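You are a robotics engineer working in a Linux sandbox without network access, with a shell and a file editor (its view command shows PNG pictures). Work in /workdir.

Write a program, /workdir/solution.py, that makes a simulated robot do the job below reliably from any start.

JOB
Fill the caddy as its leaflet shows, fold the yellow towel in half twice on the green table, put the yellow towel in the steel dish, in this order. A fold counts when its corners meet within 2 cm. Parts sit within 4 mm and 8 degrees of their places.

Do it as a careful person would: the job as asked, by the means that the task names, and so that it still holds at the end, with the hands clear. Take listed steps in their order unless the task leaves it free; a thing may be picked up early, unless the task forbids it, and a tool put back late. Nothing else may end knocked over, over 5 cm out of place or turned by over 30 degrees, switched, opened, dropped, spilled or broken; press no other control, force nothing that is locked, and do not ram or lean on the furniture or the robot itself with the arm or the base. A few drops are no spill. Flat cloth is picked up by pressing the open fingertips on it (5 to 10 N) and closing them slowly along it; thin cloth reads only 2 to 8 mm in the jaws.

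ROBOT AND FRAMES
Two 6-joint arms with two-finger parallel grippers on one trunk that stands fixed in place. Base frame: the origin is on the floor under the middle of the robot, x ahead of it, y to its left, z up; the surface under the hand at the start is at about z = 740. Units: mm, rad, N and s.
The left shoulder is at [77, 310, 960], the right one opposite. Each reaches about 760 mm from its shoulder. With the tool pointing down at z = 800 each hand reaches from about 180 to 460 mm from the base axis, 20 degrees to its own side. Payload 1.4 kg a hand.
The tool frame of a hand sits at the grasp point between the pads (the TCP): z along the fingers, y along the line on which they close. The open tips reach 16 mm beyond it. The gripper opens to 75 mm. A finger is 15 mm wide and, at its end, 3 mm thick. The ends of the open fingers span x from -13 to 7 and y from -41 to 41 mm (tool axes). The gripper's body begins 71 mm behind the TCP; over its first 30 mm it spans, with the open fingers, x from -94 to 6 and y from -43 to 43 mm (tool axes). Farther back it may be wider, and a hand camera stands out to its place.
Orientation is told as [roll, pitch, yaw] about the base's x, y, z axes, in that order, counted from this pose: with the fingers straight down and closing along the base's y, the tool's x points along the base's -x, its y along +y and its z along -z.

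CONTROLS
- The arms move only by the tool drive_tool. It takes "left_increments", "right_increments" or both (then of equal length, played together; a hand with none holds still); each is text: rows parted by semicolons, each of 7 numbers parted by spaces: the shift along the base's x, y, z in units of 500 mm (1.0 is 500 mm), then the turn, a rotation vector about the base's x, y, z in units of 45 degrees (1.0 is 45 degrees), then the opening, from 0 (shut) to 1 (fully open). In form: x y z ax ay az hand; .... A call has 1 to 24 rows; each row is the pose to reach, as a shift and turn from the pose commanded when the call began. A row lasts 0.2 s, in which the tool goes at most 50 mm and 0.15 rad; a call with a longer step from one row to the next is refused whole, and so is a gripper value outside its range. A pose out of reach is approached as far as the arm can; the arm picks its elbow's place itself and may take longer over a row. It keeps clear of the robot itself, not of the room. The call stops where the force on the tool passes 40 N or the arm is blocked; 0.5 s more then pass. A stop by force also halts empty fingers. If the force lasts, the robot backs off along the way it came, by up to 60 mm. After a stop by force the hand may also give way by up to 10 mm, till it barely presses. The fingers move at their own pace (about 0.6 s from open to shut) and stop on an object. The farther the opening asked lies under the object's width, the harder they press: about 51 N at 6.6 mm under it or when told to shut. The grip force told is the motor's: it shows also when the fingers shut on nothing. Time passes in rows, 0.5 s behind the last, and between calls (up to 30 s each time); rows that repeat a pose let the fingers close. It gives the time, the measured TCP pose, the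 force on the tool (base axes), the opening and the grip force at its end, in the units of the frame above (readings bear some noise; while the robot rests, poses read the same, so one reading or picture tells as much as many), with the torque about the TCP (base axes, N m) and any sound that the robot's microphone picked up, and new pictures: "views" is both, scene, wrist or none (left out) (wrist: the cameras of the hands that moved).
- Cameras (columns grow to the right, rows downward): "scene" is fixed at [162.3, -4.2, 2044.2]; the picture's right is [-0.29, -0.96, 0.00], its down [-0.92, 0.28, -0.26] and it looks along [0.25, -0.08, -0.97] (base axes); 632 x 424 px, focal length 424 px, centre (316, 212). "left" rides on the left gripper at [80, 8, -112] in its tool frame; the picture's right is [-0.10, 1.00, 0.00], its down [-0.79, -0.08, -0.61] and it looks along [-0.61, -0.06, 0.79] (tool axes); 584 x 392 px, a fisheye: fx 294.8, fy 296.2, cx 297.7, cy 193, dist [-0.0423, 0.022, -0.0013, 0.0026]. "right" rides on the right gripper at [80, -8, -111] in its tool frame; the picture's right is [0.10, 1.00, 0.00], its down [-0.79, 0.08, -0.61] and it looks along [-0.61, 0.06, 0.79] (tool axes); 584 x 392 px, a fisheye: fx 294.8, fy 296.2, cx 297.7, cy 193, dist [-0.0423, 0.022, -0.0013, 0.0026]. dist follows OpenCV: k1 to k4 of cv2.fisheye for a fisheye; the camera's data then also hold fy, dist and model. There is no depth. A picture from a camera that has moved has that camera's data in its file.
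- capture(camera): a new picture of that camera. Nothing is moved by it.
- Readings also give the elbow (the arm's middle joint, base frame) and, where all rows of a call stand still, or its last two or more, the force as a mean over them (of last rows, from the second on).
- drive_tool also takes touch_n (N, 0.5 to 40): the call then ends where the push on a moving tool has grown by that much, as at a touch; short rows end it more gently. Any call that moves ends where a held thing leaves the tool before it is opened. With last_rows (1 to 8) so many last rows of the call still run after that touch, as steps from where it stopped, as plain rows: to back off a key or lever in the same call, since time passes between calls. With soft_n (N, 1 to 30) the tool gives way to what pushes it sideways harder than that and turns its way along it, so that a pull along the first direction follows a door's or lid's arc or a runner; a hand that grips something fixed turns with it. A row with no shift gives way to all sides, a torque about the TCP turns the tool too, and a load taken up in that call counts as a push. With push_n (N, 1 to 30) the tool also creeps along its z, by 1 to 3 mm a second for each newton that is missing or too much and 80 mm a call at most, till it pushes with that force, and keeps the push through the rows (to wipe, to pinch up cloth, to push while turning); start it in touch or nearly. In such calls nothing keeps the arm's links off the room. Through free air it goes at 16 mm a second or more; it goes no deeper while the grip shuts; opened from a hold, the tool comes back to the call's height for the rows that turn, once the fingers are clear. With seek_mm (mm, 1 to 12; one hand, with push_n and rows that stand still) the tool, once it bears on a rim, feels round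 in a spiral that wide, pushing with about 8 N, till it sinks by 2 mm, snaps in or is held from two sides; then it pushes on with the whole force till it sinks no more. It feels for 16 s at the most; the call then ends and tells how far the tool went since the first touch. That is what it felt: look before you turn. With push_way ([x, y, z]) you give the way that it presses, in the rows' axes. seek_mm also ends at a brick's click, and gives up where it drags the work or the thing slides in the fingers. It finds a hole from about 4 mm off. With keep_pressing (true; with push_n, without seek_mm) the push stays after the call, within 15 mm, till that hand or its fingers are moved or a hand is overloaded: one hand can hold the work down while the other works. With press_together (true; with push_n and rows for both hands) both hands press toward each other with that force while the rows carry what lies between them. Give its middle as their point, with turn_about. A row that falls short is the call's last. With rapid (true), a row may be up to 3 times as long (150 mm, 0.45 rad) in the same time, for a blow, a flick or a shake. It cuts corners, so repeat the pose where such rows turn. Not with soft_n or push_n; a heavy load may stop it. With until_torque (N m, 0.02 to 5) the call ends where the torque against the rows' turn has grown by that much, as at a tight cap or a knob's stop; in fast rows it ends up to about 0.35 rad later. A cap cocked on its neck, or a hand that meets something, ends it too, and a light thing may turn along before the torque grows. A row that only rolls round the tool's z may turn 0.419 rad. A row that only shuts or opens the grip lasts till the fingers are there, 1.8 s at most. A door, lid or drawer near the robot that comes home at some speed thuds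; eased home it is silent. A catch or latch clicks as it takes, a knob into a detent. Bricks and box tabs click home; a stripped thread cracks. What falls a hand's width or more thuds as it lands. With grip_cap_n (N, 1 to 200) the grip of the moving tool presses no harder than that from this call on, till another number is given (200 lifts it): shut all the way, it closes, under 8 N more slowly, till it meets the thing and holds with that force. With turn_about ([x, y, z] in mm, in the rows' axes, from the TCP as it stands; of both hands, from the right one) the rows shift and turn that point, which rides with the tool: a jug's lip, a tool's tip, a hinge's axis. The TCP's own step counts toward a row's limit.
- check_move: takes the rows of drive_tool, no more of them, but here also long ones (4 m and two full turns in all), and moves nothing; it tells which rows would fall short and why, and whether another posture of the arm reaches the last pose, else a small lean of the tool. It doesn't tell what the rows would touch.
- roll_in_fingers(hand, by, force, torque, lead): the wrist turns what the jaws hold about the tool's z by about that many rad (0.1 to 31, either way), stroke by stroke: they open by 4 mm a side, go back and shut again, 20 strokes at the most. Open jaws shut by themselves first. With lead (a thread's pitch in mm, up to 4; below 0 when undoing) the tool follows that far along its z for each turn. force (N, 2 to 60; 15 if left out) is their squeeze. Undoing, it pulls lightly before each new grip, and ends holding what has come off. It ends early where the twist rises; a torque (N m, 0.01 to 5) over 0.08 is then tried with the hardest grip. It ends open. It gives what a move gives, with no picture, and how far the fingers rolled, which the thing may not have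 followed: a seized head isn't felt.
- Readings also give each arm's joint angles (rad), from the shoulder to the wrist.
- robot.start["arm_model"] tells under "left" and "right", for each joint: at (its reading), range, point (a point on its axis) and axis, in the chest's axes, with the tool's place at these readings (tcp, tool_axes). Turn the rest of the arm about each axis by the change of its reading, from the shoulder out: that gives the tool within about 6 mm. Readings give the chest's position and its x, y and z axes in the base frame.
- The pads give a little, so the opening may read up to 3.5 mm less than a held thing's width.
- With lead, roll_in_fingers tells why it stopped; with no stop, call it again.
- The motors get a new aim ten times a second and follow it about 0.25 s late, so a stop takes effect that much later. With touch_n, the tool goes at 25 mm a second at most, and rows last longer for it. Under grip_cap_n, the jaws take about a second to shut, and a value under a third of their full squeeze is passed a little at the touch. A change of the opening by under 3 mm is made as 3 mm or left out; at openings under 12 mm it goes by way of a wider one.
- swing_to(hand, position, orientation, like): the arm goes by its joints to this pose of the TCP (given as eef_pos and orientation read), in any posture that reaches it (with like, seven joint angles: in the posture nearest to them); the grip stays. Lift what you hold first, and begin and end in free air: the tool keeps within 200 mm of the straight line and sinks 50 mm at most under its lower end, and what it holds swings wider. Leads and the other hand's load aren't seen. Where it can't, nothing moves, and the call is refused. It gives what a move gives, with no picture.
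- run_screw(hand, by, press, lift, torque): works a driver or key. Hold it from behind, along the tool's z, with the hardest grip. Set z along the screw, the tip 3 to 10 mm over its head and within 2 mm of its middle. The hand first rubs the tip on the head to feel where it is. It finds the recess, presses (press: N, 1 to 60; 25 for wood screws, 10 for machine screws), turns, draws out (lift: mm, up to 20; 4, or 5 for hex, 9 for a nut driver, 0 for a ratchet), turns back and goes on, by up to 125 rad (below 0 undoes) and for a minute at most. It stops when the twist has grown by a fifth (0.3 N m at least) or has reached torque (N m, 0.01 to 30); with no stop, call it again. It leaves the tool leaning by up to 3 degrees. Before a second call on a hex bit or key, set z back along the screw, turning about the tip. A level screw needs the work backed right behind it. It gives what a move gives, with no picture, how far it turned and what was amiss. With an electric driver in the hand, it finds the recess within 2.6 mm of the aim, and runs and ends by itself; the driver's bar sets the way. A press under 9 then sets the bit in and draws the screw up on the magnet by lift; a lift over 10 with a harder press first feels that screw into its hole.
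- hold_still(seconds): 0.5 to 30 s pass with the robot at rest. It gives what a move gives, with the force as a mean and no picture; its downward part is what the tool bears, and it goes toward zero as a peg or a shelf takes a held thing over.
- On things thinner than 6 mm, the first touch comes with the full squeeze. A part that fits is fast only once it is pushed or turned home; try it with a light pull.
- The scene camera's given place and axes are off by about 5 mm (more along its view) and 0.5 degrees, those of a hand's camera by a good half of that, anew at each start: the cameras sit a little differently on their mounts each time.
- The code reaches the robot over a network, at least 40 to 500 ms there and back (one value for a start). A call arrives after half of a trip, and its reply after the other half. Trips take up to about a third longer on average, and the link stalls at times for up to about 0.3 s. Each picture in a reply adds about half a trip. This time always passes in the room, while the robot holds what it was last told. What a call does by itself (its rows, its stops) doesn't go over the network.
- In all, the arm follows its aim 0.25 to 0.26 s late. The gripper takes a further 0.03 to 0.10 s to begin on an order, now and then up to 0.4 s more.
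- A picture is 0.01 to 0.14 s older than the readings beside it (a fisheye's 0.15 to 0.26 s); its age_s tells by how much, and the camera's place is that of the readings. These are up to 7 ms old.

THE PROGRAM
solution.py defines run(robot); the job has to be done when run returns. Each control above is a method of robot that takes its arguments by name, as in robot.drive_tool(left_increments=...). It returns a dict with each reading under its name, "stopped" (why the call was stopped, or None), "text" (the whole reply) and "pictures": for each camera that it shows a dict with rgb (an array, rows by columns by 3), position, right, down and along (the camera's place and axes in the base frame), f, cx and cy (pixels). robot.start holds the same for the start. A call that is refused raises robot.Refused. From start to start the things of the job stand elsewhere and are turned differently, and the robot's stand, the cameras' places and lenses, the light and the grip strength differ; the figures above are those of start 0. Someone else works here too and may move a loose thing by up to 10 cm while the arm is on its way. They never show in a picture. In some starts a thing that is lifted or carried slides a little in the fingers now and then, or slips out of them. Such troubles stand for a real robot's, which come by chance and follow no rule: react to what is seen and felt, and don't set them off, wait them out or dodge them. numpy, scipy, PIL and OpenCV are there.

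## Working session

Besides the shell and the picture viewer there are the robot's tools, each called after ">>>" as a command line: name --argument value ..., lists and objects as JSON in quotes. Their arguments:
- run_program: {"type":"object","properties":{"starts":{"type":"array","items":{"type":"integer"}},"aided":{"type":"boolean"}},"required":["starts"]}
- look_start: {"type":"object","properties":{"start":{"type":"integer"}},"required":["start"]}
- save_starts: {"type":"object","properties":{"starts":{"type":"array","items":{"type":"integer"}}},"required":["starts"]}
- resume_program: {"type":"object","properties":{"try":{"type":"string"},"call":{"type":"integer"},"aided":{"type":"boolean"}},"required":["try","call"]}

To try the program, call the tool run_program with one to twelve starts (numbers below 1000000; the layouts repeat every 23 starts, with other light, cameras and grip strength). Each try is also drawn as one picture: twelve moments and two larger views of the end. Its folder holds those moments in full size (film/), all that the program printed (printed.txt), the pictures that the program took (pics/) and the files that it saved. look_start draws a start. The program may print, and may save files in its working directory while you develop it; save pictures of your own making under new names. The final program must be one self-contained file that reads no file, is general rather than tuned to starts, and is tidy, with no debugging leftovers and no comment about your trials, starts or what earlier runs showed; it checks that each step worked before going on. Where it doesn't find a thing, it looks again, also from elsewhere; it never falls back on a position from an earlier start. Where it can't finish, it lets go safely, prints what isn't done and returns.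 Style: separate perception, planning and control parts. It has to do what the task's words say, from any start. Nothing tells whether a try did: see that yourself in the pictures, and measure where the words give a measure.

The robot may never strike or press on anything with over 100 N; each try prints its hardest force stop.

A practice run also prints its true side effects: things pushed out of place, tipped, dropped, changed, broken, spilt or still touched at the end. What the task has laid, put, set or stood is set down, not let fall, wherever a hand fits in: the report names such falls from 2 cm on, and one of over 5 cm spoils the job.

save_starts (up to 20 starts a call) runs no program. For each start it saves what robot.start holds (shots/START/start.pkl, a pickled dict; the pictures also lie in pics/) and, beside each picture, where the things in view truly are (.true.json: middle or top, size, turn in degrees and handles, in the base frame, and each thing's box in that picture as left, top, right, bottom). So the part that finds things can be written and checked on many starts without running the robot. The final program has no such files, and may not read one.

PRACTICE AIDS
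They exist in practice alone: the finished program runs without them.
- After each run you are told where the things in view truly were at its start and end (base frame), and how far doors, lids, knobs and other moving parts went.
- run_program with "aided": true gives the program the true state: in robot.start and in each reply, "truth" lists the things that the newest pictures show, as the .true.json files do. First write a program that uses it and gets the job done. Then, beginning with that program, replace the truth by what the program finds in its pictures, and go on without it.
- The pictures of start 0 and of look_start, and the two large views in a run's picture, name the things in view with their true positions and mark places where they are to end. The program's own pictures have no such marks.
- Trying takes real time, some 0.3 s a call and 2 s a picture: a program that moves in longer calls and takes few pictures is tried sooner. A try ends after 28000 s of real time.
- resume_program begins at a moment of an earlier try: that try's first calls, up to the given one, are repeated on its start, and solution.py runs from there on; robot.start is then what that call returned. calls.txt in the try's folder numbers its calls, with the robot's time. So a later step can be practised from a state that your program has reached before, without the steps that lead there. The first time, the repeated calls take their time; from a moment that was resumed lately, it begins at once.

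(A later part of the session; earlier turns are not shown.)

```bash
cd /workdir && cat src/c_things.py
```

```text
from b_calib import *  # build: drop

# ======================================================================================
# Perception: solid things on the table
# ======================================================================================
# Each colour as mean and spread of log(red/green), log(blue/green) and log(green).
COLOURS = {
    "table": ((-0.21, -0.14, 4.92), (0.05, 0.04, 0.2)),
    "mirror": ((-0.2, -0.18, 4.5), (0.1, 0.08, 0.3)),
    "steel": ((0.0, -0.03, 5.0), (0.06, 0.07, 0.35)),
    "inside": ((0.02, -0.06, 4.6), (0.06, 0.06, 0.3)),
    "white": ((-0.02, 0.01, 5.3), (0.06, 0.06, 0.25)),
    "mint": ((-0.08, -0.08, 5.1), (0.05, 0.05, 0.25)),
    "cream": ((0.05, -0.16, 5.0), (0.06, 0.07, 0.28)),
    "paper": ((0.05, -0.08, 5.15), (0.06, 0.06, 0.25)),
    "pink": ((0.23, 0.0, 5.2), (0.06, 0.06, 0.35)),
    "teal": ((-0.68, -0.08, 4.3), (0.22, 0.07, 0.25)),
    "blue": ((-0.27, 0.52, 4.05), (0.14, 0.24, 0.3)),
    "yellow": ((0.16, -0.62, 5.15), (0.06, 0.15, 0.25)),
    "green": ((-0.55, -0.32, 4.65), (0.14, 0.1, 0.25)),
    "amber": ((0.48, -0.42, 4.3), (0.18, 0.2, 0.27)),
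    "brown": ((0.37, -0.38, 4.5), (0.09, 0.12, 0.33)),
    "tan": ((0.17, -0.3, 4.82), (0.06, 0.07, 0.25)),
    "black": ((-0.07, -0.02, 3.95), (0.1, 0.1, 0.35)),
}
COLOUR_NAMES = list(COLOURS)
COLOUR_MEANS, COLOUR_SPREADS = np.array(list(COLOURS.values())).transpose(1, 0, 2)
TABLE_COLOUR, MIRROR_COLOUR, NOTHING = 0, 1, -1


def tones(rgb):
    logs = np.log(rgb + 10.0)
    return np.stack([logs[..., 0] - logs[..., 1], logs[..., 2] - logs[..., 1], logs[..., 1]], axis=-1)


def likeness(rgb, colour):
    """How well pixels suit a colour (an index, or an array of them): from 0 to 1."""
    return (1.0 + np.sum(((tones(rgb) - COLOUR_MEANS[colour]) / COLOUR_SPREADS[colour]) ** 2, axis=-1) / 8.0) ** -3


def is_towel(rgb):
    r, g, b = rgb[..., 0], rgb[..., 1], rgb[..., 2]
    return (g > 1.6 * b) & (g > 0.74 * r) & (g < 1.04 * r) & (r > 25)


def line_of_sight(eye, points):
    """Unit rays from the eye to the points, and their lengths."""
    rays = np.asarray(points, float) - eye
    lengths = np.linalg.norm(rays, axis=-1)
    return rays / lengths[..., None], lengths


class Thing:
    """Something that takes up room: it tells its distance from points, and which points it hides from an eye."""

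    def gap(self, balls):
        return np.min(self.distance(balls[:, :3]) - balls[:, 3])


class Block(Thing):
    """A convex solid, given by the normals of its faces and their distances from the pose's origin."""

    def __init__(self, pose, normals, distances):
        self.pose, self.normals, self.distances = pose, np.array(normals, float), np.array(distances, float)

    @staticmethod
    def box(pose, half):
        return Block(pose, np.vstack([np.eye(3), -np.eye(3)]), np.tile(half, 2))

    def distance(self, points):
        return np.max(self.pose.to_local(points) @ self.normals.T - self.distances, axis=-1)

    def hides(self, eye, points, slack=2.0):
        start = self.normals @ self.pose.to_local(eye) - self.distances - slack
        rise = self.pose.to_local(points) @ self.normals.T - self.distances - slack - start
        share = -start / np.where(np.abs(rise) < 1e-9, 1e-9, rise)
        enter, leave = np.where(rise < 0, share, 0.0).max(axis=-1), np.where(rise < 0, 1.0, share).min(axis=-1)
        return enter < np.minimum(leave, 0.97)


class Shape:
    """A round body, outlined by (radius, height, colour of the stretch that ends there) from its foot up."""

    def __init__(self, *outline):
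        self.corners = np.array([corner[:2] for corner in outline], float)
        self.colours = np.array([COLOUR_NAMES.index(corner[2]) for corner in outline[1:]] + [NOTHING])
        self.radius, self.height = self.corners.max(axis=0)
        self.outside = self.corners[:int(np.argmax(self.corners[:, 1])) + 1]

    def balls(self):
        """Small balls (x, y, z, radius) all over the outside."""
        levels = np.unique(np.round([*np.arange(0.0, self.height, 12.0), *self.outside[:, 1]]))
        rings = [Curve.circle((0.0, 0.0, z), self.radius_at(z + 0.3) - 1.0, int(self.radius / 2) + 4).points for z in levels]
        return np.column_stack([np.vstack(rings), np.full(sum(map(len, rings)), 1.5)])

    def radius_at(self, z):
        return np.interp(z, self.outside[:, 1], self.outside[:, 0])

    def cast(self, eye, rays):
        """How far unit rays from the eye (own frame) go till they meet the body, and the colours that they meet."""
        (r0, z0), (dr, dz) = self.corners[:-1].T, np.diff(self.corners, axis=0).T
        dz = np.where(np.abs(dz) < 0.01, 0.01, dz)
        radius, growth = r0 + dr / dz * (eye[2] - z0), dr / dz * rays[..., 2:]
        a = np.sum(rays[..., :2] ** 2, axis=-1, keepdims=True) - growth ** 2
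        b = (rays[..., :2] @ eye[:2])[..., None] - radius * growth
        square = b * b - a * (eye[:2] @ eye[:2] - radius ** 2)
        depths = np.full(square.shape, np.inf)
        for sign in (1.0, -1.0):
            depth = (sign * np.sqrt(np.maximum(square, 0.0)) - b) / np.where(np.abs(a) < 1e-12, 1e-12, a)
            share = (eye[2] + depth * rays[..., 2:] - z0) / dz
            depths = np.where((square > 0) & (share >= 0) & (share <= 1) & (depth > 0), np.minimum(depth, depths), depths)
        depth = depths.min(axis=-1)
        return depth, self.colours[np.where(np.isfinite(depth), depths.argmin(axis=-1), -1)]

    def curves(self, eye):
        """The rims, and the lines along which the sides turn away from the eye (own frame)."""
        curves = [Curve.circle((0.0, 0.0, z), r, int(2.5 * r) + 8) for r, z in self.corners if r > 0]
        for (r0, z0), (r1, z1) in zip(self.outside[:-1], self.outside[1:]):
            cosine = (r0 + (r1 - r0) * (eye[2] - z0) / max(z1 - z0, 1e-6)) / math.hypot(eye[0], eye[1])
            for sign in (1.0, -1.0) if abs(cosine) < 1 and z1 - z0 > 2.5 else ():
                spoke = heading(bearing(eye) + sign * math.acos(cosine))
                ends = r0 * spoke + z0 * UP, r1 * spoke + z1 * UP
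                curves.append(Curve.line(0.9 * ends[0] + 0.1 * ends[1], 0.1 * ends[0] + 0.9 * ends[1], spoke, 2.5))
        return Curve.join(curves)

    @functools.lru_cache(maxsize=None)
    def spots(self, elevation):
        """Points that a far eye toward +x sees at this elevation, on the body and just beside it, with their colours."""
        back, up = rot((0.0, -elevation, 0.0))[:, [0, 2]].T
        span = 2 * self.radius * math.sin(elevation) + self.height * math.cos(elevation)
        step = math.sqrt(2 * self.radius * span / 55)
        plane = np.mgrid[-14:15, -14:15].transpose(1, 2, 0) * step @ np.array([(0.0, 1.0, 0.0), up])
        eye = self.height / 2 * UP + 350.0 * back
        rays = line_of_sight(eye, plane + self.height / 2 * UP)[0]
        depth, colours = self.cast(eye, rays)
        gap, nearest = ndimage.distance_transform_edt(colours == NOTHING, return_indices=True)
        beside = (gap > 1.1) & (gap < 2.1) & (np.indices(gap.shape).sum(axis=0) % 2 == 0)
        points = eye + rays * depth[tuple(nearest)][..., None]
        return points[gap == 0], colours[gap == 0], points[beside], colours[tuple(nearest)][beside]


SHAPES = {
    "bowl": Shape((0, 0), (21, 0, "mirror"), (23.5, 4, "mirror"), (23.5, 20, "mirror"), (28.6, 25, "mirror"),
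                  (29, 40.8, "mirror"), (27.7, 42.3, "white"), (26, 41.4, "white"), (26, 27, "inside"), (20.5, 22, "inside"),
                  (20.5, 4, "inside"), (0, 4, "inside")),
    "soap": Shape((0, 0), (17, 0, "pink"), (18.6, 2.6, "pink"), (18.6, 23.3, "pink"), (16.7, 26, "pink"), (0, 26, "pink")),
    "lid": Shape((0, 0), (24.7, 0, "mirror"), (24.7, 5.8, "mirror"), (29.7, 6.2, "mirror"), (29.7, 7, "white"),
                 (6.9, 11.1, "white"), (6.9, 24.2, "brown"), (5.5, 26, "brown"), (0, 26, "brown")),
    "wax": Shape((0, 0), (10.3, 0, "teal"), (10.9, 0.8, "teal"), (10.9, 33.8, "teal"), (9.9, 33.8, "teal"),
                 (9.9, 52.6, "white"), (7.5, 55.9, "white"), (0, 55.9, "white")),
    "oil": Shape((0, 0), (10.8, 0, "blue"), (11.4, 0.9, "blue"), (11.4, 18.2, "blue"), (11.4, 39.9, "cream"),
                 (11.4, 44.6, "blue"), (7.6, 49.8, "blue"), (8.5, 50.4, "yellow"), (8.5, 63.2, "yellow"),
                 (7.9, 63.8, "yellow"), (0, 63.8, "yellow")),
    "talc": Shape((0, 0), (13.2, 0, "steel"), (14, 1.3, "steel"), (14, 19.5, "steel"), (14, 57.5, "mint"),
                  (14, 65.6, "steel"), (14.1, 65.7, "green"), (14.1, 72.9, "green"), (11.8, 75.1, "green"),
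                  (0, 75.1, "green")),
    "flask": Shape((0, 0), (17, 0, "amber"), (18, 1.8, "amber"), (18, 21, "amber"), (18, 51.6, "cream"),
                   (18, 60.8, "amber"), (7.8, 72.6, "amber"), (7.8, 75.8, "amber"), (10.4, 76.1, "black"),
                   (10.4, 88.8, "black"), (9.5, 90, "black"), (0, 90, "black")),
    "brush": Shape((0, 0), (14.1, 0, "black"), (15, 1.4, "black"), (15, 21, "black"), (12.4, 31.8, "black"),
                   (14.1, 40.5, "black"), (12.3, 46.6, "black"), (9.8, 46.8, "black"), (16.7, 80.8, "tan"),
                   (11.2, 88.7, "tan"), (0, 91, "tan")),
}


class Solid(Thing):
    """A round body at its place."""

    def __init__(self, shape, pose):
        self.shape, self.pose = shape, pose

    @staticmethod
    def standing(shape, point, z=TABLE_Z):
        return Solid(shape, Pose(at_height(point, z), np.eye(3)))

    def distance(self, points):
        local = self.pose.to_local(points)
        spot = np.stack([np.hypot(local[..., 0], local[..., 1]), local[..., 2]], axis=-1)
        offsets, sides = spot[..., None, :] - self.shape.corners[:-1], np.diff(self.shape.corners, axis=0)
        share = np.clip(np.sum(offsets * sides, axis=-1) / (np.sum(sides ** 2, axis=-1) + 1e-9), 0.0, 1.0)
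        gap = np.linalg.norm(offsets - share[..., None] * sides, axis=-1).min(axis=-1)
        level = offsets[..., 1] / np.where(sides[:, 1] == 0, 1e-9, sides[:, 1])
        walls_beyond = np.sum((level >= 0) & (level < 1) & (offsets[..., 0] < level * sides[:, 0]), axis=-1)
        return np.where(walls_beyond % 2, -gap, gap)

    def gap(self, balls):
        local = self.pose.to_local(balls[:, :3])
        rough = np.maximum(np.hypot(local[:, 0], local[:, 1]) - self.shape.radius, local[:, 2] - self.shape.height)
        rough -= balls[:, 3]
        return rough.min() if rough.min() > 30.0 else min(30.0, super().gap(balls[rough <= 30.0]))

    def hides(self, eye, points, slack=2.0):
        eye = self.pose.to_local(eye)
        rays, lengths = line_of_sight(eye, self.pose.to_local(points))
        middle = self.shape.height / 2 * UP - eye
        near = np.linalg.norm(np.cross(rays, middle), axis=-1) < math.hypot(self.shape.height / 2, self.shape.radius) + slack
        hidden = np.zeros(lengths.shape, bool)
        for shift in np.array([(1, 0, 0.7), (-1, 0, 0.7), (0, 1, -0.7), (0, -1, -0.7)]) * slack if near.any() else ():
            hidden[near] |= self.shape.cast(eye + shift, rays[near])[0] < lengths[near] - slack - 1.0
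        return hidden


def hidden_by(things):
    """A test of which points these things hide from an eye."""
    def hidden(eye, points):
        return np.any([np.zeros(np.shape(points)[:-1], bool)] + [thing.hides(eye, points) for thing in things], axis=0)
    return hidden


def part_evidence(view, shape, feet):
    """For each place of the foot: how well the view agrees with the part (-1 to 1), and the weight of that."""
    sight, lengths = line_of_sight(view.camera.pose.p, feet + shape.height / 2 * UP)
    levels = np.round(np.arcsin(-sight[:, 2]) / 0.2).astype(int)
    agreement, weight = np.zeros(len(feet)), np.zeros(len(feet))
    for level in np.unique(levels[(levels >= 2) & (lengths < 650)]):
        chosen = (levels == level) & (lengths < 650)
        back = -sight[chosen] * (1, 1, 0) / (np.hypot(sight[chosen, 0], sight[chosen, 1])[:, None] + 1e-9)
        axes = np.stack([back, np.cross(UP, back), np.broadcast_to(UP, back.shape)], axis=1)
        on, on_colours, beside, beside_colours = shape.spots(min(level * 0.2, 1.5))
        on, on_colours = on[on_colours != MIRROR_COLOUR], on_colours[on_colours != MIRROR_COLOUR]
        inner, outer = (view.colours(feet[chosen, None] + points @ axes) for points in (on, beside))
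        shares = np.bincount(on_colours)[on_colours] ** -0.5
        shares /= shares.sum()
        fits = np.sqrt(likeness(inner, on_colours)) * (1.0 - likeness(inner, TABLE_COLOUR))
        spills = np.sqrt(likeness(outer, beside_colours)) * (1.0 - np.sqrt(likeness(outer, TABLE_COLOUR)))
        seen = np.isfinite(fits) @ shares
        agreement[chosen] = np.nan_to_num(fits) @ shares / (seen + 1e-6) - 0.7 * np.nan_to_num(spills).mean(axis=1)
        weight[chosen] = seen ** 2 * (300.0 / np.maximum(lengths[chosen], 250.0)) ** 2
    return agreement, weight


def search_part(views, shape, feet):
    """The likeliest of these places for the part's foot: how well the views agree with it, and the place."""
    def scores(places):
        agreement, weight = np.array([part_evidence(view, shape, places) for view in views]).transpose(1, 0, 2)
        return np.sum(agreement * weight, axis=0) / (weight.sum(axis=0) + 0.15)

    best = feet[np.argsort(-scores(feet))[:8]]
    fine = (best[:, None] + [(x, y, 0.0) for x in (-2.0, 0.0, 2.0) for y in (-2.0, 0.0, 2.0)]).reshape(-1, 3)
    values = scores(fine)
    return float(values.max()), fine[values.argmax()]


def part_edges(view, solid, reach, hidden):
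    """Points on the part's visible outlines, where the picture has their edges, the normals, and how many were sought."""
    camera, eye = view.camera, solid.pose.to_local(view.camera.pose.p)
    curve = solid.shape.curves(eye)
    placed = curve.placed(solid.pose)
    pixels, normals = placed.in_picture(camera)
    rays = camera.rays(pixels + normals * np.array([-1.5, -0.2, 0.2, 1.5])[:, None, None]) @ solid.pose.R
    depths, colours = solid.shape.cast(eye, rays)
    sought = (colours[1] != colours[2]) & (colours[0] == colours[1]) & (colours[2] == colours[3])
    sought &= depths[1:3].min(axis=0) > np.linalg.norm(curve.points - eye, axis=1) - 5.0
    sought &= (colours.max(axis=0) > MIRROR_COLOUR) & np.isfinite(sample(view.rgb, pixels)[:, 0])
    sought &= ~hidden(camera.pose.p, placed.points)
    covered = is_towel(sample(view.rgb, pixels - 2.5 * normals)) & is_towel(sample(view.rgb, pixels + 2.5 * normals))
    sought &= ~covered | np.any(colours == COLOUR_NAMES.index("yellow"), axis=0)
    pixels, normals, colours = pixels[sought], normals[sought], colours[:, sought]
    offsets = np.arange(-reach - 2.0, reach + 2.01, 0.5)
    values = profiles(view.rgb, pixels, normals, offsets)
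    strength = np.linalg.norm(values[:, 2:-6] - values[:, 6:-2], axis=-1)
    choice = np.sqrt(strength)
    for colour, other_colour, part in ((colours[0], colours[3], values[:, :-8]), (colours[3], colours[0], values[:, 8:])):
        choice *= np.where(colour[:, None] == NOTHING, 1.0 - 0.8 * likeness(part, other_colour[:, None]),
                           0.03 + np.sqrt(likeness(part, colour[:, None])))
    shift, sound = peak_offsets(strength, offsets[4:-4], 14.0, choice)
    sound &= np.nan_to_num(choice).max(axis=1, initial=0.0) > 0.6
    return curve.points[sought][sound], (pixels + normals * shift[:, None])[sound], normals[sound], len(sound)


def fit_part(views, solid, spread, hidden, reaches=(8.0, 4.0, 2.5, 2.0)):
    """Fit the part's pose, known to within `spread` (a covariance of its twist), to the views.

    Gives the part at its new place, and the share of its visible outlines that the pictures bear out.
    """
    state, information, share = np.zeros(6), np.linalg.inv(spread), 0.0
    for reach in reaches:
        trial = Solid(solid.shape, solid.pose.nudged(state))
        found = [part_edges(view, trial, reach, hidden) for view in views]
        if sum(len(edges[0]) for edges in found) < 8:
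            return solid, 0.0

        def residuals(twist):
            pose = solid.pose.nudged(twist)
            return np.concatenate([np.sum((view.camera.project(pose.to_world(points)) - edges) * normals, axis=1)
                                   for view, (points, edges, normals, _) in zip(views, found)])

        steps = np.array([0.01] * 3 + [1e-4] * 3)
        state, _, errors = robust_fit(residuals, state, information, steps, max(0.5, reach / 4), 2.0, 4)
        share = np.sum(np.abs(errors) < 1.0) / max(20, sum(edges[3] for edges in found))
    return Solid(solid.shape, solid.pose.nudged(state)), share


def on_level(shift, rise=0.05, tip=1e-4):
    """The covariance of a twist that mostly shifts a thing along the table."""
    return np.diag(np.square([shift, shift, rise, tip, tip, 1e-4]))


DISH_HALF = np.array([142.5, 107.5, 15.0])
LEAFLET_HALF = np.array([96.5, 210.0])
LEAFLET_HEIGHT = 266.0


def top_view(views, points, colour):
    """How well the points suit a colour, as a mean over the views that see them, the steeper ones foremost."""
    total, weights = np.zeros(points.shape[:-1]), np.zeros(points.shape[:-1])
    for view in views:
        suits = np.sqrt(likeness(view.colours(points), COLOUR_NAMES.index(colour)))
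        weight = np.isfinite(suits) * np.clip(-line_of_sight(view.camera.pose.p, points)[0][..., 2] - 0.3, 0, 1) ** 2
        total, weights = total + np.nan_to_num(suits) * weight, weights + weight
    return total / (weights + 0.01)


def search_slab(layer, grid, yaws, half, ring):
    """The best match (score from -1 to 1, level pose) of a rectangle that is positive in the layer.

    `ring` tells for points in the rectangle's frame whether the layer is to be negative there.
    """
    cells = int((math.hypot(*half) + 30.0) / grid.cell)
    offsets = (np.stack(np.indices((2 * cells + 1,) * 2), axis=-1) - cells) * grid.cell
    best = (-np.inf, None)
    for yaw in yaws:
        local = offsets @ rot_z(yaw)[:2, :2]
        beyond = np.max(np.abs(local) - half, axis=-1)
        inside, outside = beyond < 0, (beyond > 0) & (beyond < 20.0) & ring(local)
        kernel = 0.5 * (inside / inside.sum() - outside / outside.sum())
        score = cv2.filter2D(layer.astype(np.float32), -1, kernel.astype(np.float32), borderType=cv2.BORDER_CONSTANT)
        cell = np.unravel_index(score.argmax(), score.shape)
        if score[cell] > best[0]:
            best = (float(score[cell]), Pose(grid.place(cell, TABLE_Z), grid.frame.R @ rot_z(yaw)))
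    return best


def table_grid(calibration, cell):
    return Grid(-TABLE_HALF, TABLE_HALF, cell, calibration.table)


def search_dish(views, calibration):
    """The steel dish as a block, or None."""
    grid = table_grid(calibration, 4.0)
    points = grid.points(TABLE_Z + 2 * DISH_HALF[2])
    layer = top_view(views, points, "steel") - top_view(views, points, "table")
    score, pose = search_slab(layer, grid, np.radians(np.arange(-90.0, 90.0, 2.0)), DISH_HALF[:2], lambda local: True)
    return Block.box(pose.shifted(DISH_HALF[2] * UP), DISH_HALF) if score > 0.3 else None


def search_leaflet(views, calibration):
    """The leaflet, which stands like a tent, as a block found by the foot of its front; or None."""
    grid = table_grid(calibration, 3.0)
    points = grid.points(TABLE_Z)
    layer = top_view(views, points, "paper") - top_view(views, points, "table")
    score, foot = search_slab(layer, grid, np.radians(np.arange(-50.0, 50.1, 2.0)), (7.0, LEAFLET_HALF[1]),
                              lambda local: local[..., 0] < 7.0)
    pose = foot @ Pose((LEAFLET_HALF[0] - 12.0, 0.0, 0.0), np.eye(3))
    slope = unit((LEAFLET_HEIGHT, 0.0, LEAFLET_HALF[0]))
    faces = [slope, slope * (-1, 1, 1), (0, 1, 0), (0, -1, 0), UP]
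    distances = [LEAFLET_HALF[0] * slope[0]] * 2 + [LEAFLET_HALF[1]] * 2 + [LEAFLET_HEIGHT]
    return Block(pose, faces, distances) if score > 0.25 else None
```

```bash
cd /workdir && cat src/e_transfer.py
```

```text
from e_space import *  # build: drop

# ======================================================================================
# Planning: taking a part from one place to another
# ======================================================================================
# Heights above a part's foot: of the fingertips, and of the middle of the stretch that the pads hold.
GRIPS = {"bowl": (25.0, 34.0), "soap": (15.0, 21.0), "lid": (12.5, 19.5), "wax": (34.0, 44.0),
         "oil": (27.0, 37.0), "talc": (45.0, 57.0), "flask": (38.0, 50.0), "brush": (64.0, 77.0)}
HOLES_BEYOND = 240.0
TILTS = (-0.15, 0.0, 0.12, 0.25, 0.4, 0.55, 0.7, 0.85)
TURNS = np.radians([0, 15, -15, 30, -30, 45, -45, 60, -60, 75, -75, 90, -90, 105, -105])


def grip_width(name):
    return 2 * SHAPES[name].radius_at(GRIPS[name][1])


def grip_pose(name, foot, yaw, tilt):
    """The hand that holds the upright part with its foot at this point."""
    tips, middle = GRIPS[name]
    hand = tip_pose(np.asarray(foot) + tips * UP, hand_axes(yaw, tilt))
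    z = np.arange(FINGER_TIP, -15.0, -0.5)
    pad = hand.to_world(np.stack([np.maximum((6.5 + finger_far_edge(z)) / 2, -5.0), 0 * z, z], axis=1))
    centre = pad[np.argmin(np.abs(pad[:, 2] - foot[2] - middle))]
    return hand.shifted(at_height(foot - centre, 0.0))


class Stop:
    """Where a hand takes or leaves a part: its pose, the pose above it, its opening, and how good that is."""

    def __init__(self, pose, above, opening, merit):
        self.pose, self.above, self.opening, self.merit = pose, above, opening, merit
        self.shortfall = 0.0


class Transfer:
    def __init__(self, side, pick, merit):
        self.side, self.pick, self.merit = side, pick, merit


def best_of(choices):
    return max(filter(None, choices), key=lambda choice: choice.merit, default=None)


class TransferPlanner:
    """Chooses the hand, its tilt and its turns at both ends so that the part stays upright and nothing is touched."""

    def __init__(self, space):
        self.space, self.scene = space, space.scene

    def stop(self, side, name, pose, plays, ignore=(), least=3.0):
        """The stop at this pose, with the fingers clear of the part by the widest of the plays that fits; or None."""
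        space, kinematics = self.space, self.space.kinematics[side]
        above = pose.shifted((SHAPES[name].height - GRIPS[name][0] + 18.0) * UP)
        if not space.reaches(side, pose, 0.12) or not space.reaches(side, above, 0.06):
            return None
        ease = 5.0 * min(kinematics.margin(above), 0.4) - 1.2 * abs(kinematics.inverse(pose)[0][5])
        for play in plays:
            opening = min(FULL_OPENING, grip_width(name) + 2 * play)
            room = min(space.clearance(side, place, opening, ignore=(name, "arm", "towel", *ignore))
                       for place in (pose, pose.toward(above, 0.5), above))
            if room >= least + 0.5 * (play - plays[-1]):
                towel = self.scene.things.get("towel")
                soft = 0.0 if towel is None else min(0.0, towel.gap(space.balls(side, pose, opening)))
                eye = (pose @ space.calibration.mounts[side]).p + 25.0 * UP
                below = at_height(pose.p, CADDY_TOP) + np.outer(np.arange(0.0, -41.0, -10.0), (1.0, 0.0, 0.0))
                blind = PLATE.hides(eye, below).mean()
                return Stop(pose, above, opening, min(room, 10.0) + play + 0.2 * soft + ease - 5.0 * blind)
        return None

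    def pick(self, side, name, tilt):
        """The best stop at the part, which stands upright or nearly so."""
        part = self.scene.things[name].pose
        yaws = self.space.kinematics[side].azimuth(part.p) + TURNS
        lean = Pose(part.p, rot(np.cross(UP, part.R[:, 2])))
        ignore = ("bowl",) if name in ("soap", "lid") and part.p[2] > TABLE_Z + 5.0 else ()
        return best_of(self.stop(side, name, lean @ grip_pose(name, np.zeros(3), yaw, tilt), (8.0, 5.0), ignore)
                       for yaw in yaws)

    def upright_poses(self, side, foot, grip):
        """Hand poses all round that hold the part, gripped at `grip` in the tool frame, upright on this point."""
        hand = Pose(foot, np.eye(3)) @ grip.inverse()
        first = self.space.kinematics[side].azimuth(foot) - bearing(np.cross(hand.R[:, 1], UP))
        return [Pose(foot, rot_z(first + turn)) @ grip.inverse() for turn in TURNS]

    def place(self, side, name, grip):
        """The best stop that leaves the part in its seat, or as little short of it as the fingers can go."""
        seat = self.scene.seat(name).p
        if name != "soap":
            ignore = ("caddy", "bowl") if name == "lid" else ("caddy",)
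            return best_of(self.stop(side, name, pose, (6.0, 3.5), ignore) for pose in self.upright_poses(side, seat, grip))
        for shortfall in np.arange(0.0, 24.1, 3.0):
            stop = best_of(self.stop(side, name, pose, (1.5,), least=1.0)
                           for pose in self.upright_poses(side, seat + shortfall * UP, grip)[::2])
            if stop is not None:
                stop.shortfall, stop.merit = shortfall, stop.merit - 0.5 * shortfall - 8.0 * (shortfall > 16.0)
                return stop
        return None

    def free_spots(self, name):
        """Places on the table where the part could stand clear of the other things, the handiest first."""
        spots = Grid((260.0, -350.0), (500.0, 450.0), 30.0).points(TABLE_Z).reshape(-1, 3)
        room = np.min([thing.distance(spots + 8.0 * UP) for key, thing in self.scene.things.items() if key != name]
                      + [self.scene.calibration.inside_table(spots) - 30.0], axis=0) - SHAPES[name].radius
        handy = np.minimum(room, 60.0) - 0.15 * np.linalg.norm((spots - (350.0, 100.0, 0.0))[:, :2], axis=1)
        return [spots[k] for k in np.argsort(-handy) if room[k] > 20.0]

    def set_down(self, side, name, grip):
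        """The best stop that leaves the part upright on a free spot of the table."""
        for spot in self.free_spots(name)[:12]:
            stop = best_of(self.stop(side, name, pose, (6.0,)) for pose in self.upright_poses(side, spot, grip))
            if stop is not None:
                return stop
        return None

    def caddy_pull(self):
        """The hand, its pose on the wall at the bowl's hole, and the shift that gets the holes clear of the plate.

        None if they are clear as it is.
        """
        space, caddy = self.space, self.scene.calibration.caddy
        need = HOLES_BEYOND - min(self.scene.seat(name).p[0] for name in CADDY_HOLES)
        if need < 10.0:
            return None
        x, y, radius = CADDY_HOLES["bowl"]
        wall = caddy.to_world(((x - radius - CADDY_HALF[0]) / 2, y, -11.0))
        hand = tip_pose(wall, hand_axes(bearing(caddy.R[:, 1] * np.sign(caddy.R[0, 1])), -0.1))
        rim = np.column_stack([caddy.to_world(caddy_outline(()).points) - 15.0 * UP, np.ones(len(caddy_outline(()).points))])
        parts = [thing for name, thing in self.scene.things.items() if name not in ("caddy", "towel")]
        pulls = []
        for side, ahead, across in itertools.product(SIDES, np.arange(need, 9.0, -9.0), (0.0, 15.0, -15.0, 30.0, -30.0)):
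            shift = np.array([ahead, across, 0.0])
            if all(space.reaches(side, hand.shifted(step)) for step in (shift, 40.0 * UP)):
                room = min(thing.gap(rim + (*shift, 0.0)) for thing in parts)
                room = min(room, space.clearance(side, hand.shifted(shift), 40.0, ignore=("caddy", "towel", "arm")) + 8.0)
                merit = min(room, 20.0) + 0.6 * ahead - 0.1 * abs(across) + 5.0 * min(space.kinematics[side].margin(hand), 0.5)
                pulls += [(merit, side, hand, shift)] if room > 10.0 else []
        return max(pulls, key=lambda pull: pull[0])[1:] if pulls else None

    def caddy_push(self, y):
        """The hand that slides the filled caddy farthest toward this y, with its first and last pose; or None.

        The open fingers push on an end of the caddy, with their straight edges or, tilted, with their sloping ones.
        """
        space, caddy = self.space, self.scene.calibration.caddy
        need = y - caddy.p[1]
        way = caddy.R[:, 0] * np.sign(caddy.R[1, 0] * need)
        face = at_height(caddy.p - way * CADDY_HALF[0], TABLE_Z + 11.0)
        square = rot_z(math.atan(way[0] / way[1]))
        pushes = []
        for side, (sign, tilt), off in itertools.product(SIDES, ((-1, 0.0), (-1, -0.15), (1, 0.6), (1, 0.75)), (0.0, 12.0)):
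            touch = tip_pose(face - 7.0 * way + (off, 0.0, 0.0), hand_axes(bearing(sign * way), tilt))
            first = touch.shifted(-12.0 * way)
            room = min(space.clearance(side, pose, FULL_OPENING, ignore=("caddy", "towel", "arm"))
                       for pose in (touch, first.shifted(50.0 * UP), first))
            if room < 3.0 or not all(space.reaches(side, first.shifted(rise * UP), 0.1) for rise in (0.0, 50.0)):
                continue
            for share in (1.0, 0.8, 0.6, 0.4, 0.2):
                last = Pose(caddy.p + (0.0, share * need, 0.0), square) @ touch.shifted(-caddy.p)
                if all(space.reaches(side, pose, 0.1) and space.clearance(
                        side, pose, FULL_OPENING, ignore=(*SEATS, "caddy", "towel", "arm")) > 3.0
                       for pose in straight(touch, last) + [last.shifted(50.0 * UP - 12.0 * way)]):
                    pushes.append((10.0 * share - abs(tilt) + 0.02 * min(room, 15.0) - 0.01 * off, side, first, last))
                    break
        return max(pushes, key=lambda push: push[0])[1:] if pushes else None

    def transfer(self, name, shunned=()):
        """The best way to take the part so that it can be put in its seat, or else be set down somewhere handier."""
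        picks = [(side, tilt, self.pick(side, name, tilt)) for side, tilt in itertools.product(SIDES, TILTS)]
        for finish in (self.place, self.set_down):
            transfers = []
            for side, tilt, pick in picks:
                end = pick and finish(side, name, pick.pose.inverse() @ self.scene.things[name].pose)
                if end:
                    merit = pick.merit + end.merit - 6.0 * abs(tilt - 0.1) - 6.0 * shunned.count(side)
                    transfers.append(Transfer(side, pick, merit))
            if transfers:
                return best_of(transfers)
        return None
```

View /workdir/start0/pics/000_scene.png

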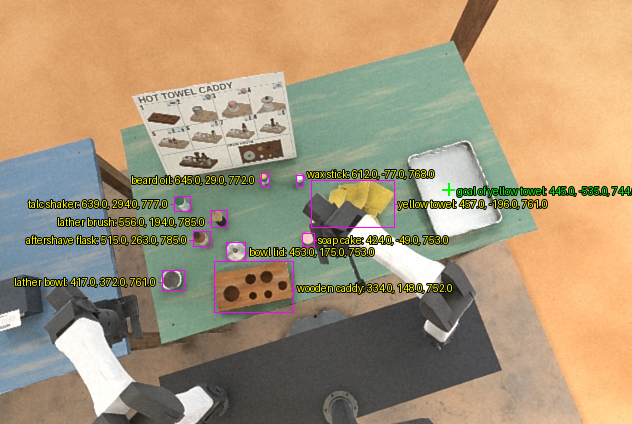

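```bash
cd /workdir && ls w/ && cat w/h1.py w/h2.py w/tops.py w/v4.py w/replay.py w/mont.py && grep -n "hems\|drag\|pinch\|sight" runs/019_start40/dbg.txt | tail -22 | cut -c1-260
```

```text
a.png
a1.png
aim.py
b.png
b1.py
b2.py
b3.py
body.pkl
c.png
d.png
e_cloth_old.py
ev.py
f1.py
fitlib.py
h1.py
h2.py
h3.py
i_towel_old.py
kin0.py
lay.py
lay2.py
mont.py
o0.txt
o1.txt
off.py
off2.py
p1.py
p10.py
p2.py
p3.py
p4.py
p5.py
p6.py
p7.py
p8.py
p9.py
p9_0.txt
p9_1.txt
pics.py
replay.py
s1.py
s2.py
s3.py
s_012_start0.pkl
s_012_start1.pkl
s_012_start12.pkl
s_012_start13.pkl
s_012_start14.pkl
s_012_start17.pkl
s_012_start19.pkl
s_012_start2.pkl
s_012_start20.pkl
s_012_start3.pkl
s_012_start5.pkl
s_012_start8.pkl
s_013_start0.pkl
s_013_start20.pkl
s_013_start3.pkl
s_013_start5.pkl
slips.py
sol_019.py
sol_caddy.py
stops.py
t1.py
t10.py
t11.py
t2.py
t3.py
t4.py
t5.py
t6.py
t7.py
t8.py
t9.py
ticket_0
ticket_1
ticket_10
ticket_11
ticket_2
ticket_3
ticket_4
ticket_5
ticket_6
ticket_7
ticket_8
ticket_9
tops.py
true_cams.pkl
truth.py
v006.pkl
v1.py
v2.py
v3.py
v4.py
v_012_start0.pkl
v_012_start1.pkl
v_012_start12.pkl
v_012_start13.pkl
v_012_start14.pkl
v_012_start17.pkl
v_012_start19.pkl
v_012_start2.pkl
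v_012_start20.pkl
v_012_start3.pkl
v_012_start5.pkl
v_012_start8.pkl
import sys,glob,pickle; sys.path.insert(0,'/workdir/src')
from x2 import *
def loadmap(f):
    g,rgb,q,bare,c=pickle.load(open(f,'rb')); M=TowelMap.__new__(TowelMap); M.grid,M.z,M.rgb,M.quality,M.bare,M.eyes=g,CLOTH_Z,rgb,q,bare,[]; M.points=g.points(CLOTH_Z); M._trace(); return M,c
if __name__=='__main__':
  for run in sorted(glob.glob('/workdir/runs/018*')):
    if not os.path.exists(run+'/state_caddy.pkl'): continue
    op=pickle.load(open(run+'/state_caddy.pkl','rb'))[0]; T=TowelWork(op)
    for f in sorted(glob.glob(run+'/map_*.pkl'))[:5]:
        M,c=loadmap(f)
        for l,r in itertools.permutations([k for k in M.corners() if k.flaw<3],2):
            h=Hem(l,r); span=np.linalg.norm(r.point-l.point); n=(r.index-l.index)%len(M.outline); run_=2.0*n
            ids=[int(np.argmin(np.linalg.norm(c[:,:2]-k.point[:2],axis=1))) if np.linalg.norm(c[:,:2]-k.point[:2],axis=1).min()<16 else -1 for k in (l,r)]
            true=sorted(ids) in ([1,2],[0,3])
            if not(200<span<300 and run_<1.3*span): continue
            pts=M.stretch(l.index,0,run_); dev_=np.abs(np.cross(pts-l.point,h.along)[:,2]).max()
            inw=np.cross(UP,h.along); sh=np.nan_to_num(M.rgb[...,0]); t=M.grid.lookup(sh,np.concatenate([pts[8:-8]+d*inw for d in (8,14,20,26)]))
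            out=f'{run[-7:]} {f[-7:-4]} {"TRUE " if true else "false"} {ids} span {span:.0f} run {run_:.0f} dev {dev_:.0f} tone {t.std()/t.mean():.3f} flaws {l.flaw:.1f} {r.flaw:.1f} cos {min(l.ahead@h.along,-r.behind@h.along):.2f}'
            if true and h.along[1]<-.7:
                T.MODE='B'; hands=[T.planner.corner_hand(s,getattr(h,s),*T.grips()[s]) for s in SIDES]
                out+=f' {l.point[:2]} {r.point[:2]} '+str([x and round(tilt_of(x),2) for x in hands])
                if None not in hands: out+=' gap %.0f'%T.space.gap(*(T.space.balls(s,x,40) for s,x in zip(SIDES,hands)))
            print(out)
import sys,glob; sys.path.insert(0,'/workdir/w'); sys.path.insert(0,'/workdir/src')
from x2 import *; from h1 import loadmap
np.set_printoptions(precision=0,suppress=True)
for r in sorted(glob.glob(f'/workdir/runs/{sys.argv[1]}*')):
    if not os.path.exists(r+'/state_caddy.pkl'): continue
    op=pickle.load(open(r+'/state_caddy.pkl','rb'))[0]; C=ClothPlanner(op.space); site,_=C.site()
    for f in sorted(glob.glob(r+'/map_*.pkl'))[:4]:
        M=loadmap(f); M=M[0] if isinstance(M,tuple) else M; out=[]
        for hem in M.hems():
            if C.hem_pinches(hem): out.append('TAKE'); continue
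            d=C.align(hem,site); out.append((hem.left.point[:2],hem.right.point[:2],d and (d.pinch.side[0],d.pinch.corner.point[:2],d.way[-1].p[:2])))
        if not out:
            d=next(filter(None,map(C.stretch,M.corners()[:4])),None); out=['stretch',d and (d.pinch.side[0],d.pinch.corner.point[:2],d.way[-1].p[:2],round(d.cost,1))]
        print(r[-7:],f[-7:-4],*out)
import sys,glob; sys.path.insert(0,'/workdir/w'); from mont import mont
import numpy as np
runs=sorted(glob.glob(f'/workdir/runs/{sys.argv[1]}*')); sc=float(sys.argv[2]) if len(sys.argv)>2 else .75
F=[sorted(glob.glob(r+'/top_*.png')) for r in runs]; n=max(map(len,F)); ims=[];lab=[]
for r,f in zip(runs,F):
    ims+=f+[np.zeros((9,9,3),np.uint8)]*(n-len(f)); lab+=[r.split('start')[-1]+' '+x.split('top_')[-1][:-4] for x in f]+['']*(n-len(f))
cols=n*max(1,int(1900/(300*sc*n)))
mont(ims,cols,'/workdir/w/a.png',scale=sc,labels=lab)
import sys,glob; sys.path.insert(0,'/workdir/w'); from replay import *
os.makedirs('/tmp/rp',exist_ok=True); os.chdir('/tmp/rp'); open('dbg.txt','w')
from x2 import *; from mont import mont
def views(run,calls):
  op,n,truth=pickle.load(open(f'/workdir/runs/{run}/state_caddy.pkl','rb'))[:3]
  R=Replay(run,n); op.rig.robot=R
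  for k in calls:
    l=R.L[k]; side=l[2]['camera']; j=max(i for i in R.L if i<k and R.L[i][1]!='capture'); op.rig.take(R.L[j][3]); R.n=k-1
    v=op.rig.picture(side); op.scene.align(v); T={t['name']:t for t in l[3]['truth']}
    yield k,side,v,np.array(T['yellow towel']['own_corners'],float)
if __name__=='__main__':
  ims=[];lab=[]
  for run,calls in (('35',(296,297,302,323,326,331)),('36',(317,318,324,345,348,353)),('40',(239,240,244)),('44',(210,211,215)),('45',(370,371,374))):
    for k,side,v,c in views('019_start'+run,calls):
      m=c[np.argsort(c[:,1]*(1 if side=='right' else -1))[:2]].mean(0); g=Grid(m[:2]-(35,35 if side=='right' else 95),m[:2]+(95,95 if side=='right' else 35),.5)
      rgb=v.colours(g.points(750)); L=np.log(rgb[...,0]+rgb[...,1]); y=is_towel(rgb); L=L-np.nanmedian(L[y]) if y.any() else L
      im=np.nan_to_num(170+250*L).clip(0,255).astype(np.uint8); im=np.dstack([im*np.where(y,1,.6)]+[im]*2).astype(np.uint8)
      for q in c:
        p=v.camera.on_plane(v.camera.project(q),750); p=g.cells(p); cv2.circle(im,(int(p[1]),int(p[0])),2,(0,0,255),-1)
      ims.append(im[::-1,::-1].copy()); lab.append(f'{run} {k}{side[0]} {v.camera.pose.p[2]-750:.0f}')
  mont(ims,7,'/workdir/w/a.png',scale=1,labels=lab)
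"""replay a logged run offline with the current code; stops where the call names differ"""
import sys,os,pickle; sys.path.insert(0,'/workdir/src'); sys.path.insert(0,'/workdir/w')
import dev,numpy as np
class End(Exception): pass
class Replay:
    class Refused(Exception): pass
    def __init__(s,run,n=0,last=10**9):
        s.L={l[0]:l for l in dev.load(f'/workdir/runs/{run}/log.pkl')}; s.n=n; s.start=s.L[min(s.L)][3]; s.truth={}; s.last_=last
        for k in sorted(s.L):
            if k<=n: s._t(s.L[k][3])
        dev.REC[0]=s
    def _t(s,r):
        for th in r.get('truth') or []: s.truth[th['name']]=dict(th,call=s.n)
    def __getattr__(s,name):
        if name.startswith('_'): raise AttributeError(name)
        def call(**kw):
            s.n+=1
            if s.n not in s.L or s.n>s.last_: raise End(s.n)
            l=s.L[s.n]
            if l[1]!=name: raise End(f'{s.n}: {name} vs logged {l[1]}')
            s._t(l[3]); return l[3]
        return call
import sys,cv2,numpy as np
def mont(files,cols,out,scale=1.0,labels=None):
    ims=[cv2.imread(f) if isinstance(f,str) else f for f in files]
    h=max(i.shape[0] for i in ims); w=max(i.shape[1] for i in ims)
    rows=(len(ims)+cols-1)//cols
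    M=np.zeros((rows*h,cols*w,3),np.uint8)
    for k,i in enumerate(ims):
        i=i.copy()
        if labels: cv2.putText(i,str(labels[k]),(5,18),0,0.55,(0,0,255),2)
        M[k//cols*h:k//cols*h+i.shape[0],k%cols*w:k%cols*w+i.shape[1]]=i
    if scale!=1: M=cv2.resize(M,None,fx=scale,fy=scale,interpolation=cv2.INTER_AREA if scale<1 else cv2.INTER_CUBIC)
    cv2.imwrite(out,M)
17:32 sight soap 0.83 [484.9 -97.2 739.5] [485.1 -97.9 740. ] True
27:46 sight lid 0.97 [553.5 280.5 740.5] [553.2 280.8 740. ] None
41:60 sight wax 0.76 [586.6 169.5 740.1] [587.4 171.  740. ] None
60:75 sight oil 0.8 [378.4 142.  740. ] [378.4 142.3 740. ] True
74:87 sight talc 0.69 [344.1 304.  740.5] [344.4 302.9 740. ] True
88:99 sight flask 0.63 [579.6  35.9 740. ] [581.6  38.3 740. ] None
112:118 sight brush 0.77 [502.4  43.7 739.4] [502.9  45.2 740. ] True
128:146 hems corners [[482, -204, 749], [371, -317, 748], [458, -457, 743], [583, -288, 743]] open 0.34 top 801.0  
130:146 drag right [ 456.9 -462.2  743. ] 1.22 [ 664.1 -498.4  761.3]
131:148 sight right (array([-2.6,  0.8, -0.5]), 0.7527963036850697)
132:154 pinch right 40.0 6.0 tilt 0.0 width 5.0
133:167 hems corners [[514, -233, 744], [424, -483, 744], [677, -544, 743], [652, -298, 743]] open 0.57 top 781.0  
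135:167 drag right [ 420.1 -485.2  743. ] 0.56 [376.1 -33.  762. ]
136:170 sight right (array([-1.2,  0.9, -0.1]), 0.4374842300297629)
137:176 pinch right 40.0 6.0 tilt 0.0 width 3.8
138:189 hems corners [[596, -179, 745], [378, 5, 743], [294, -256, 743], [554, -319, 743]] open 0.61 top 779.0  
140:192 sight left (array([-2.7, -0.8, -0.1]), 0.3974751032785972)
141:198 pinch left 40.0 6.0 tilt 0.0 width 4.1
142:201 sight right (array([-7.7, 15.4, -0. ]), 0.6004249170818781)
143:207 pinch right 40.0 6.0 tilt 11.4 width 4.1
167:252 pinch right 60 12 tilt 0.05 width 3.9
179:276 pinch right 75 15 tilt 0.03 width 16.1
```

```bash
cd /workdir && python w/tops.py 019 0.62 && python -c "
import cv2;print(cv2.imread('w/a.png').shape)"
```

```text
(2232, 2232, 3)
```

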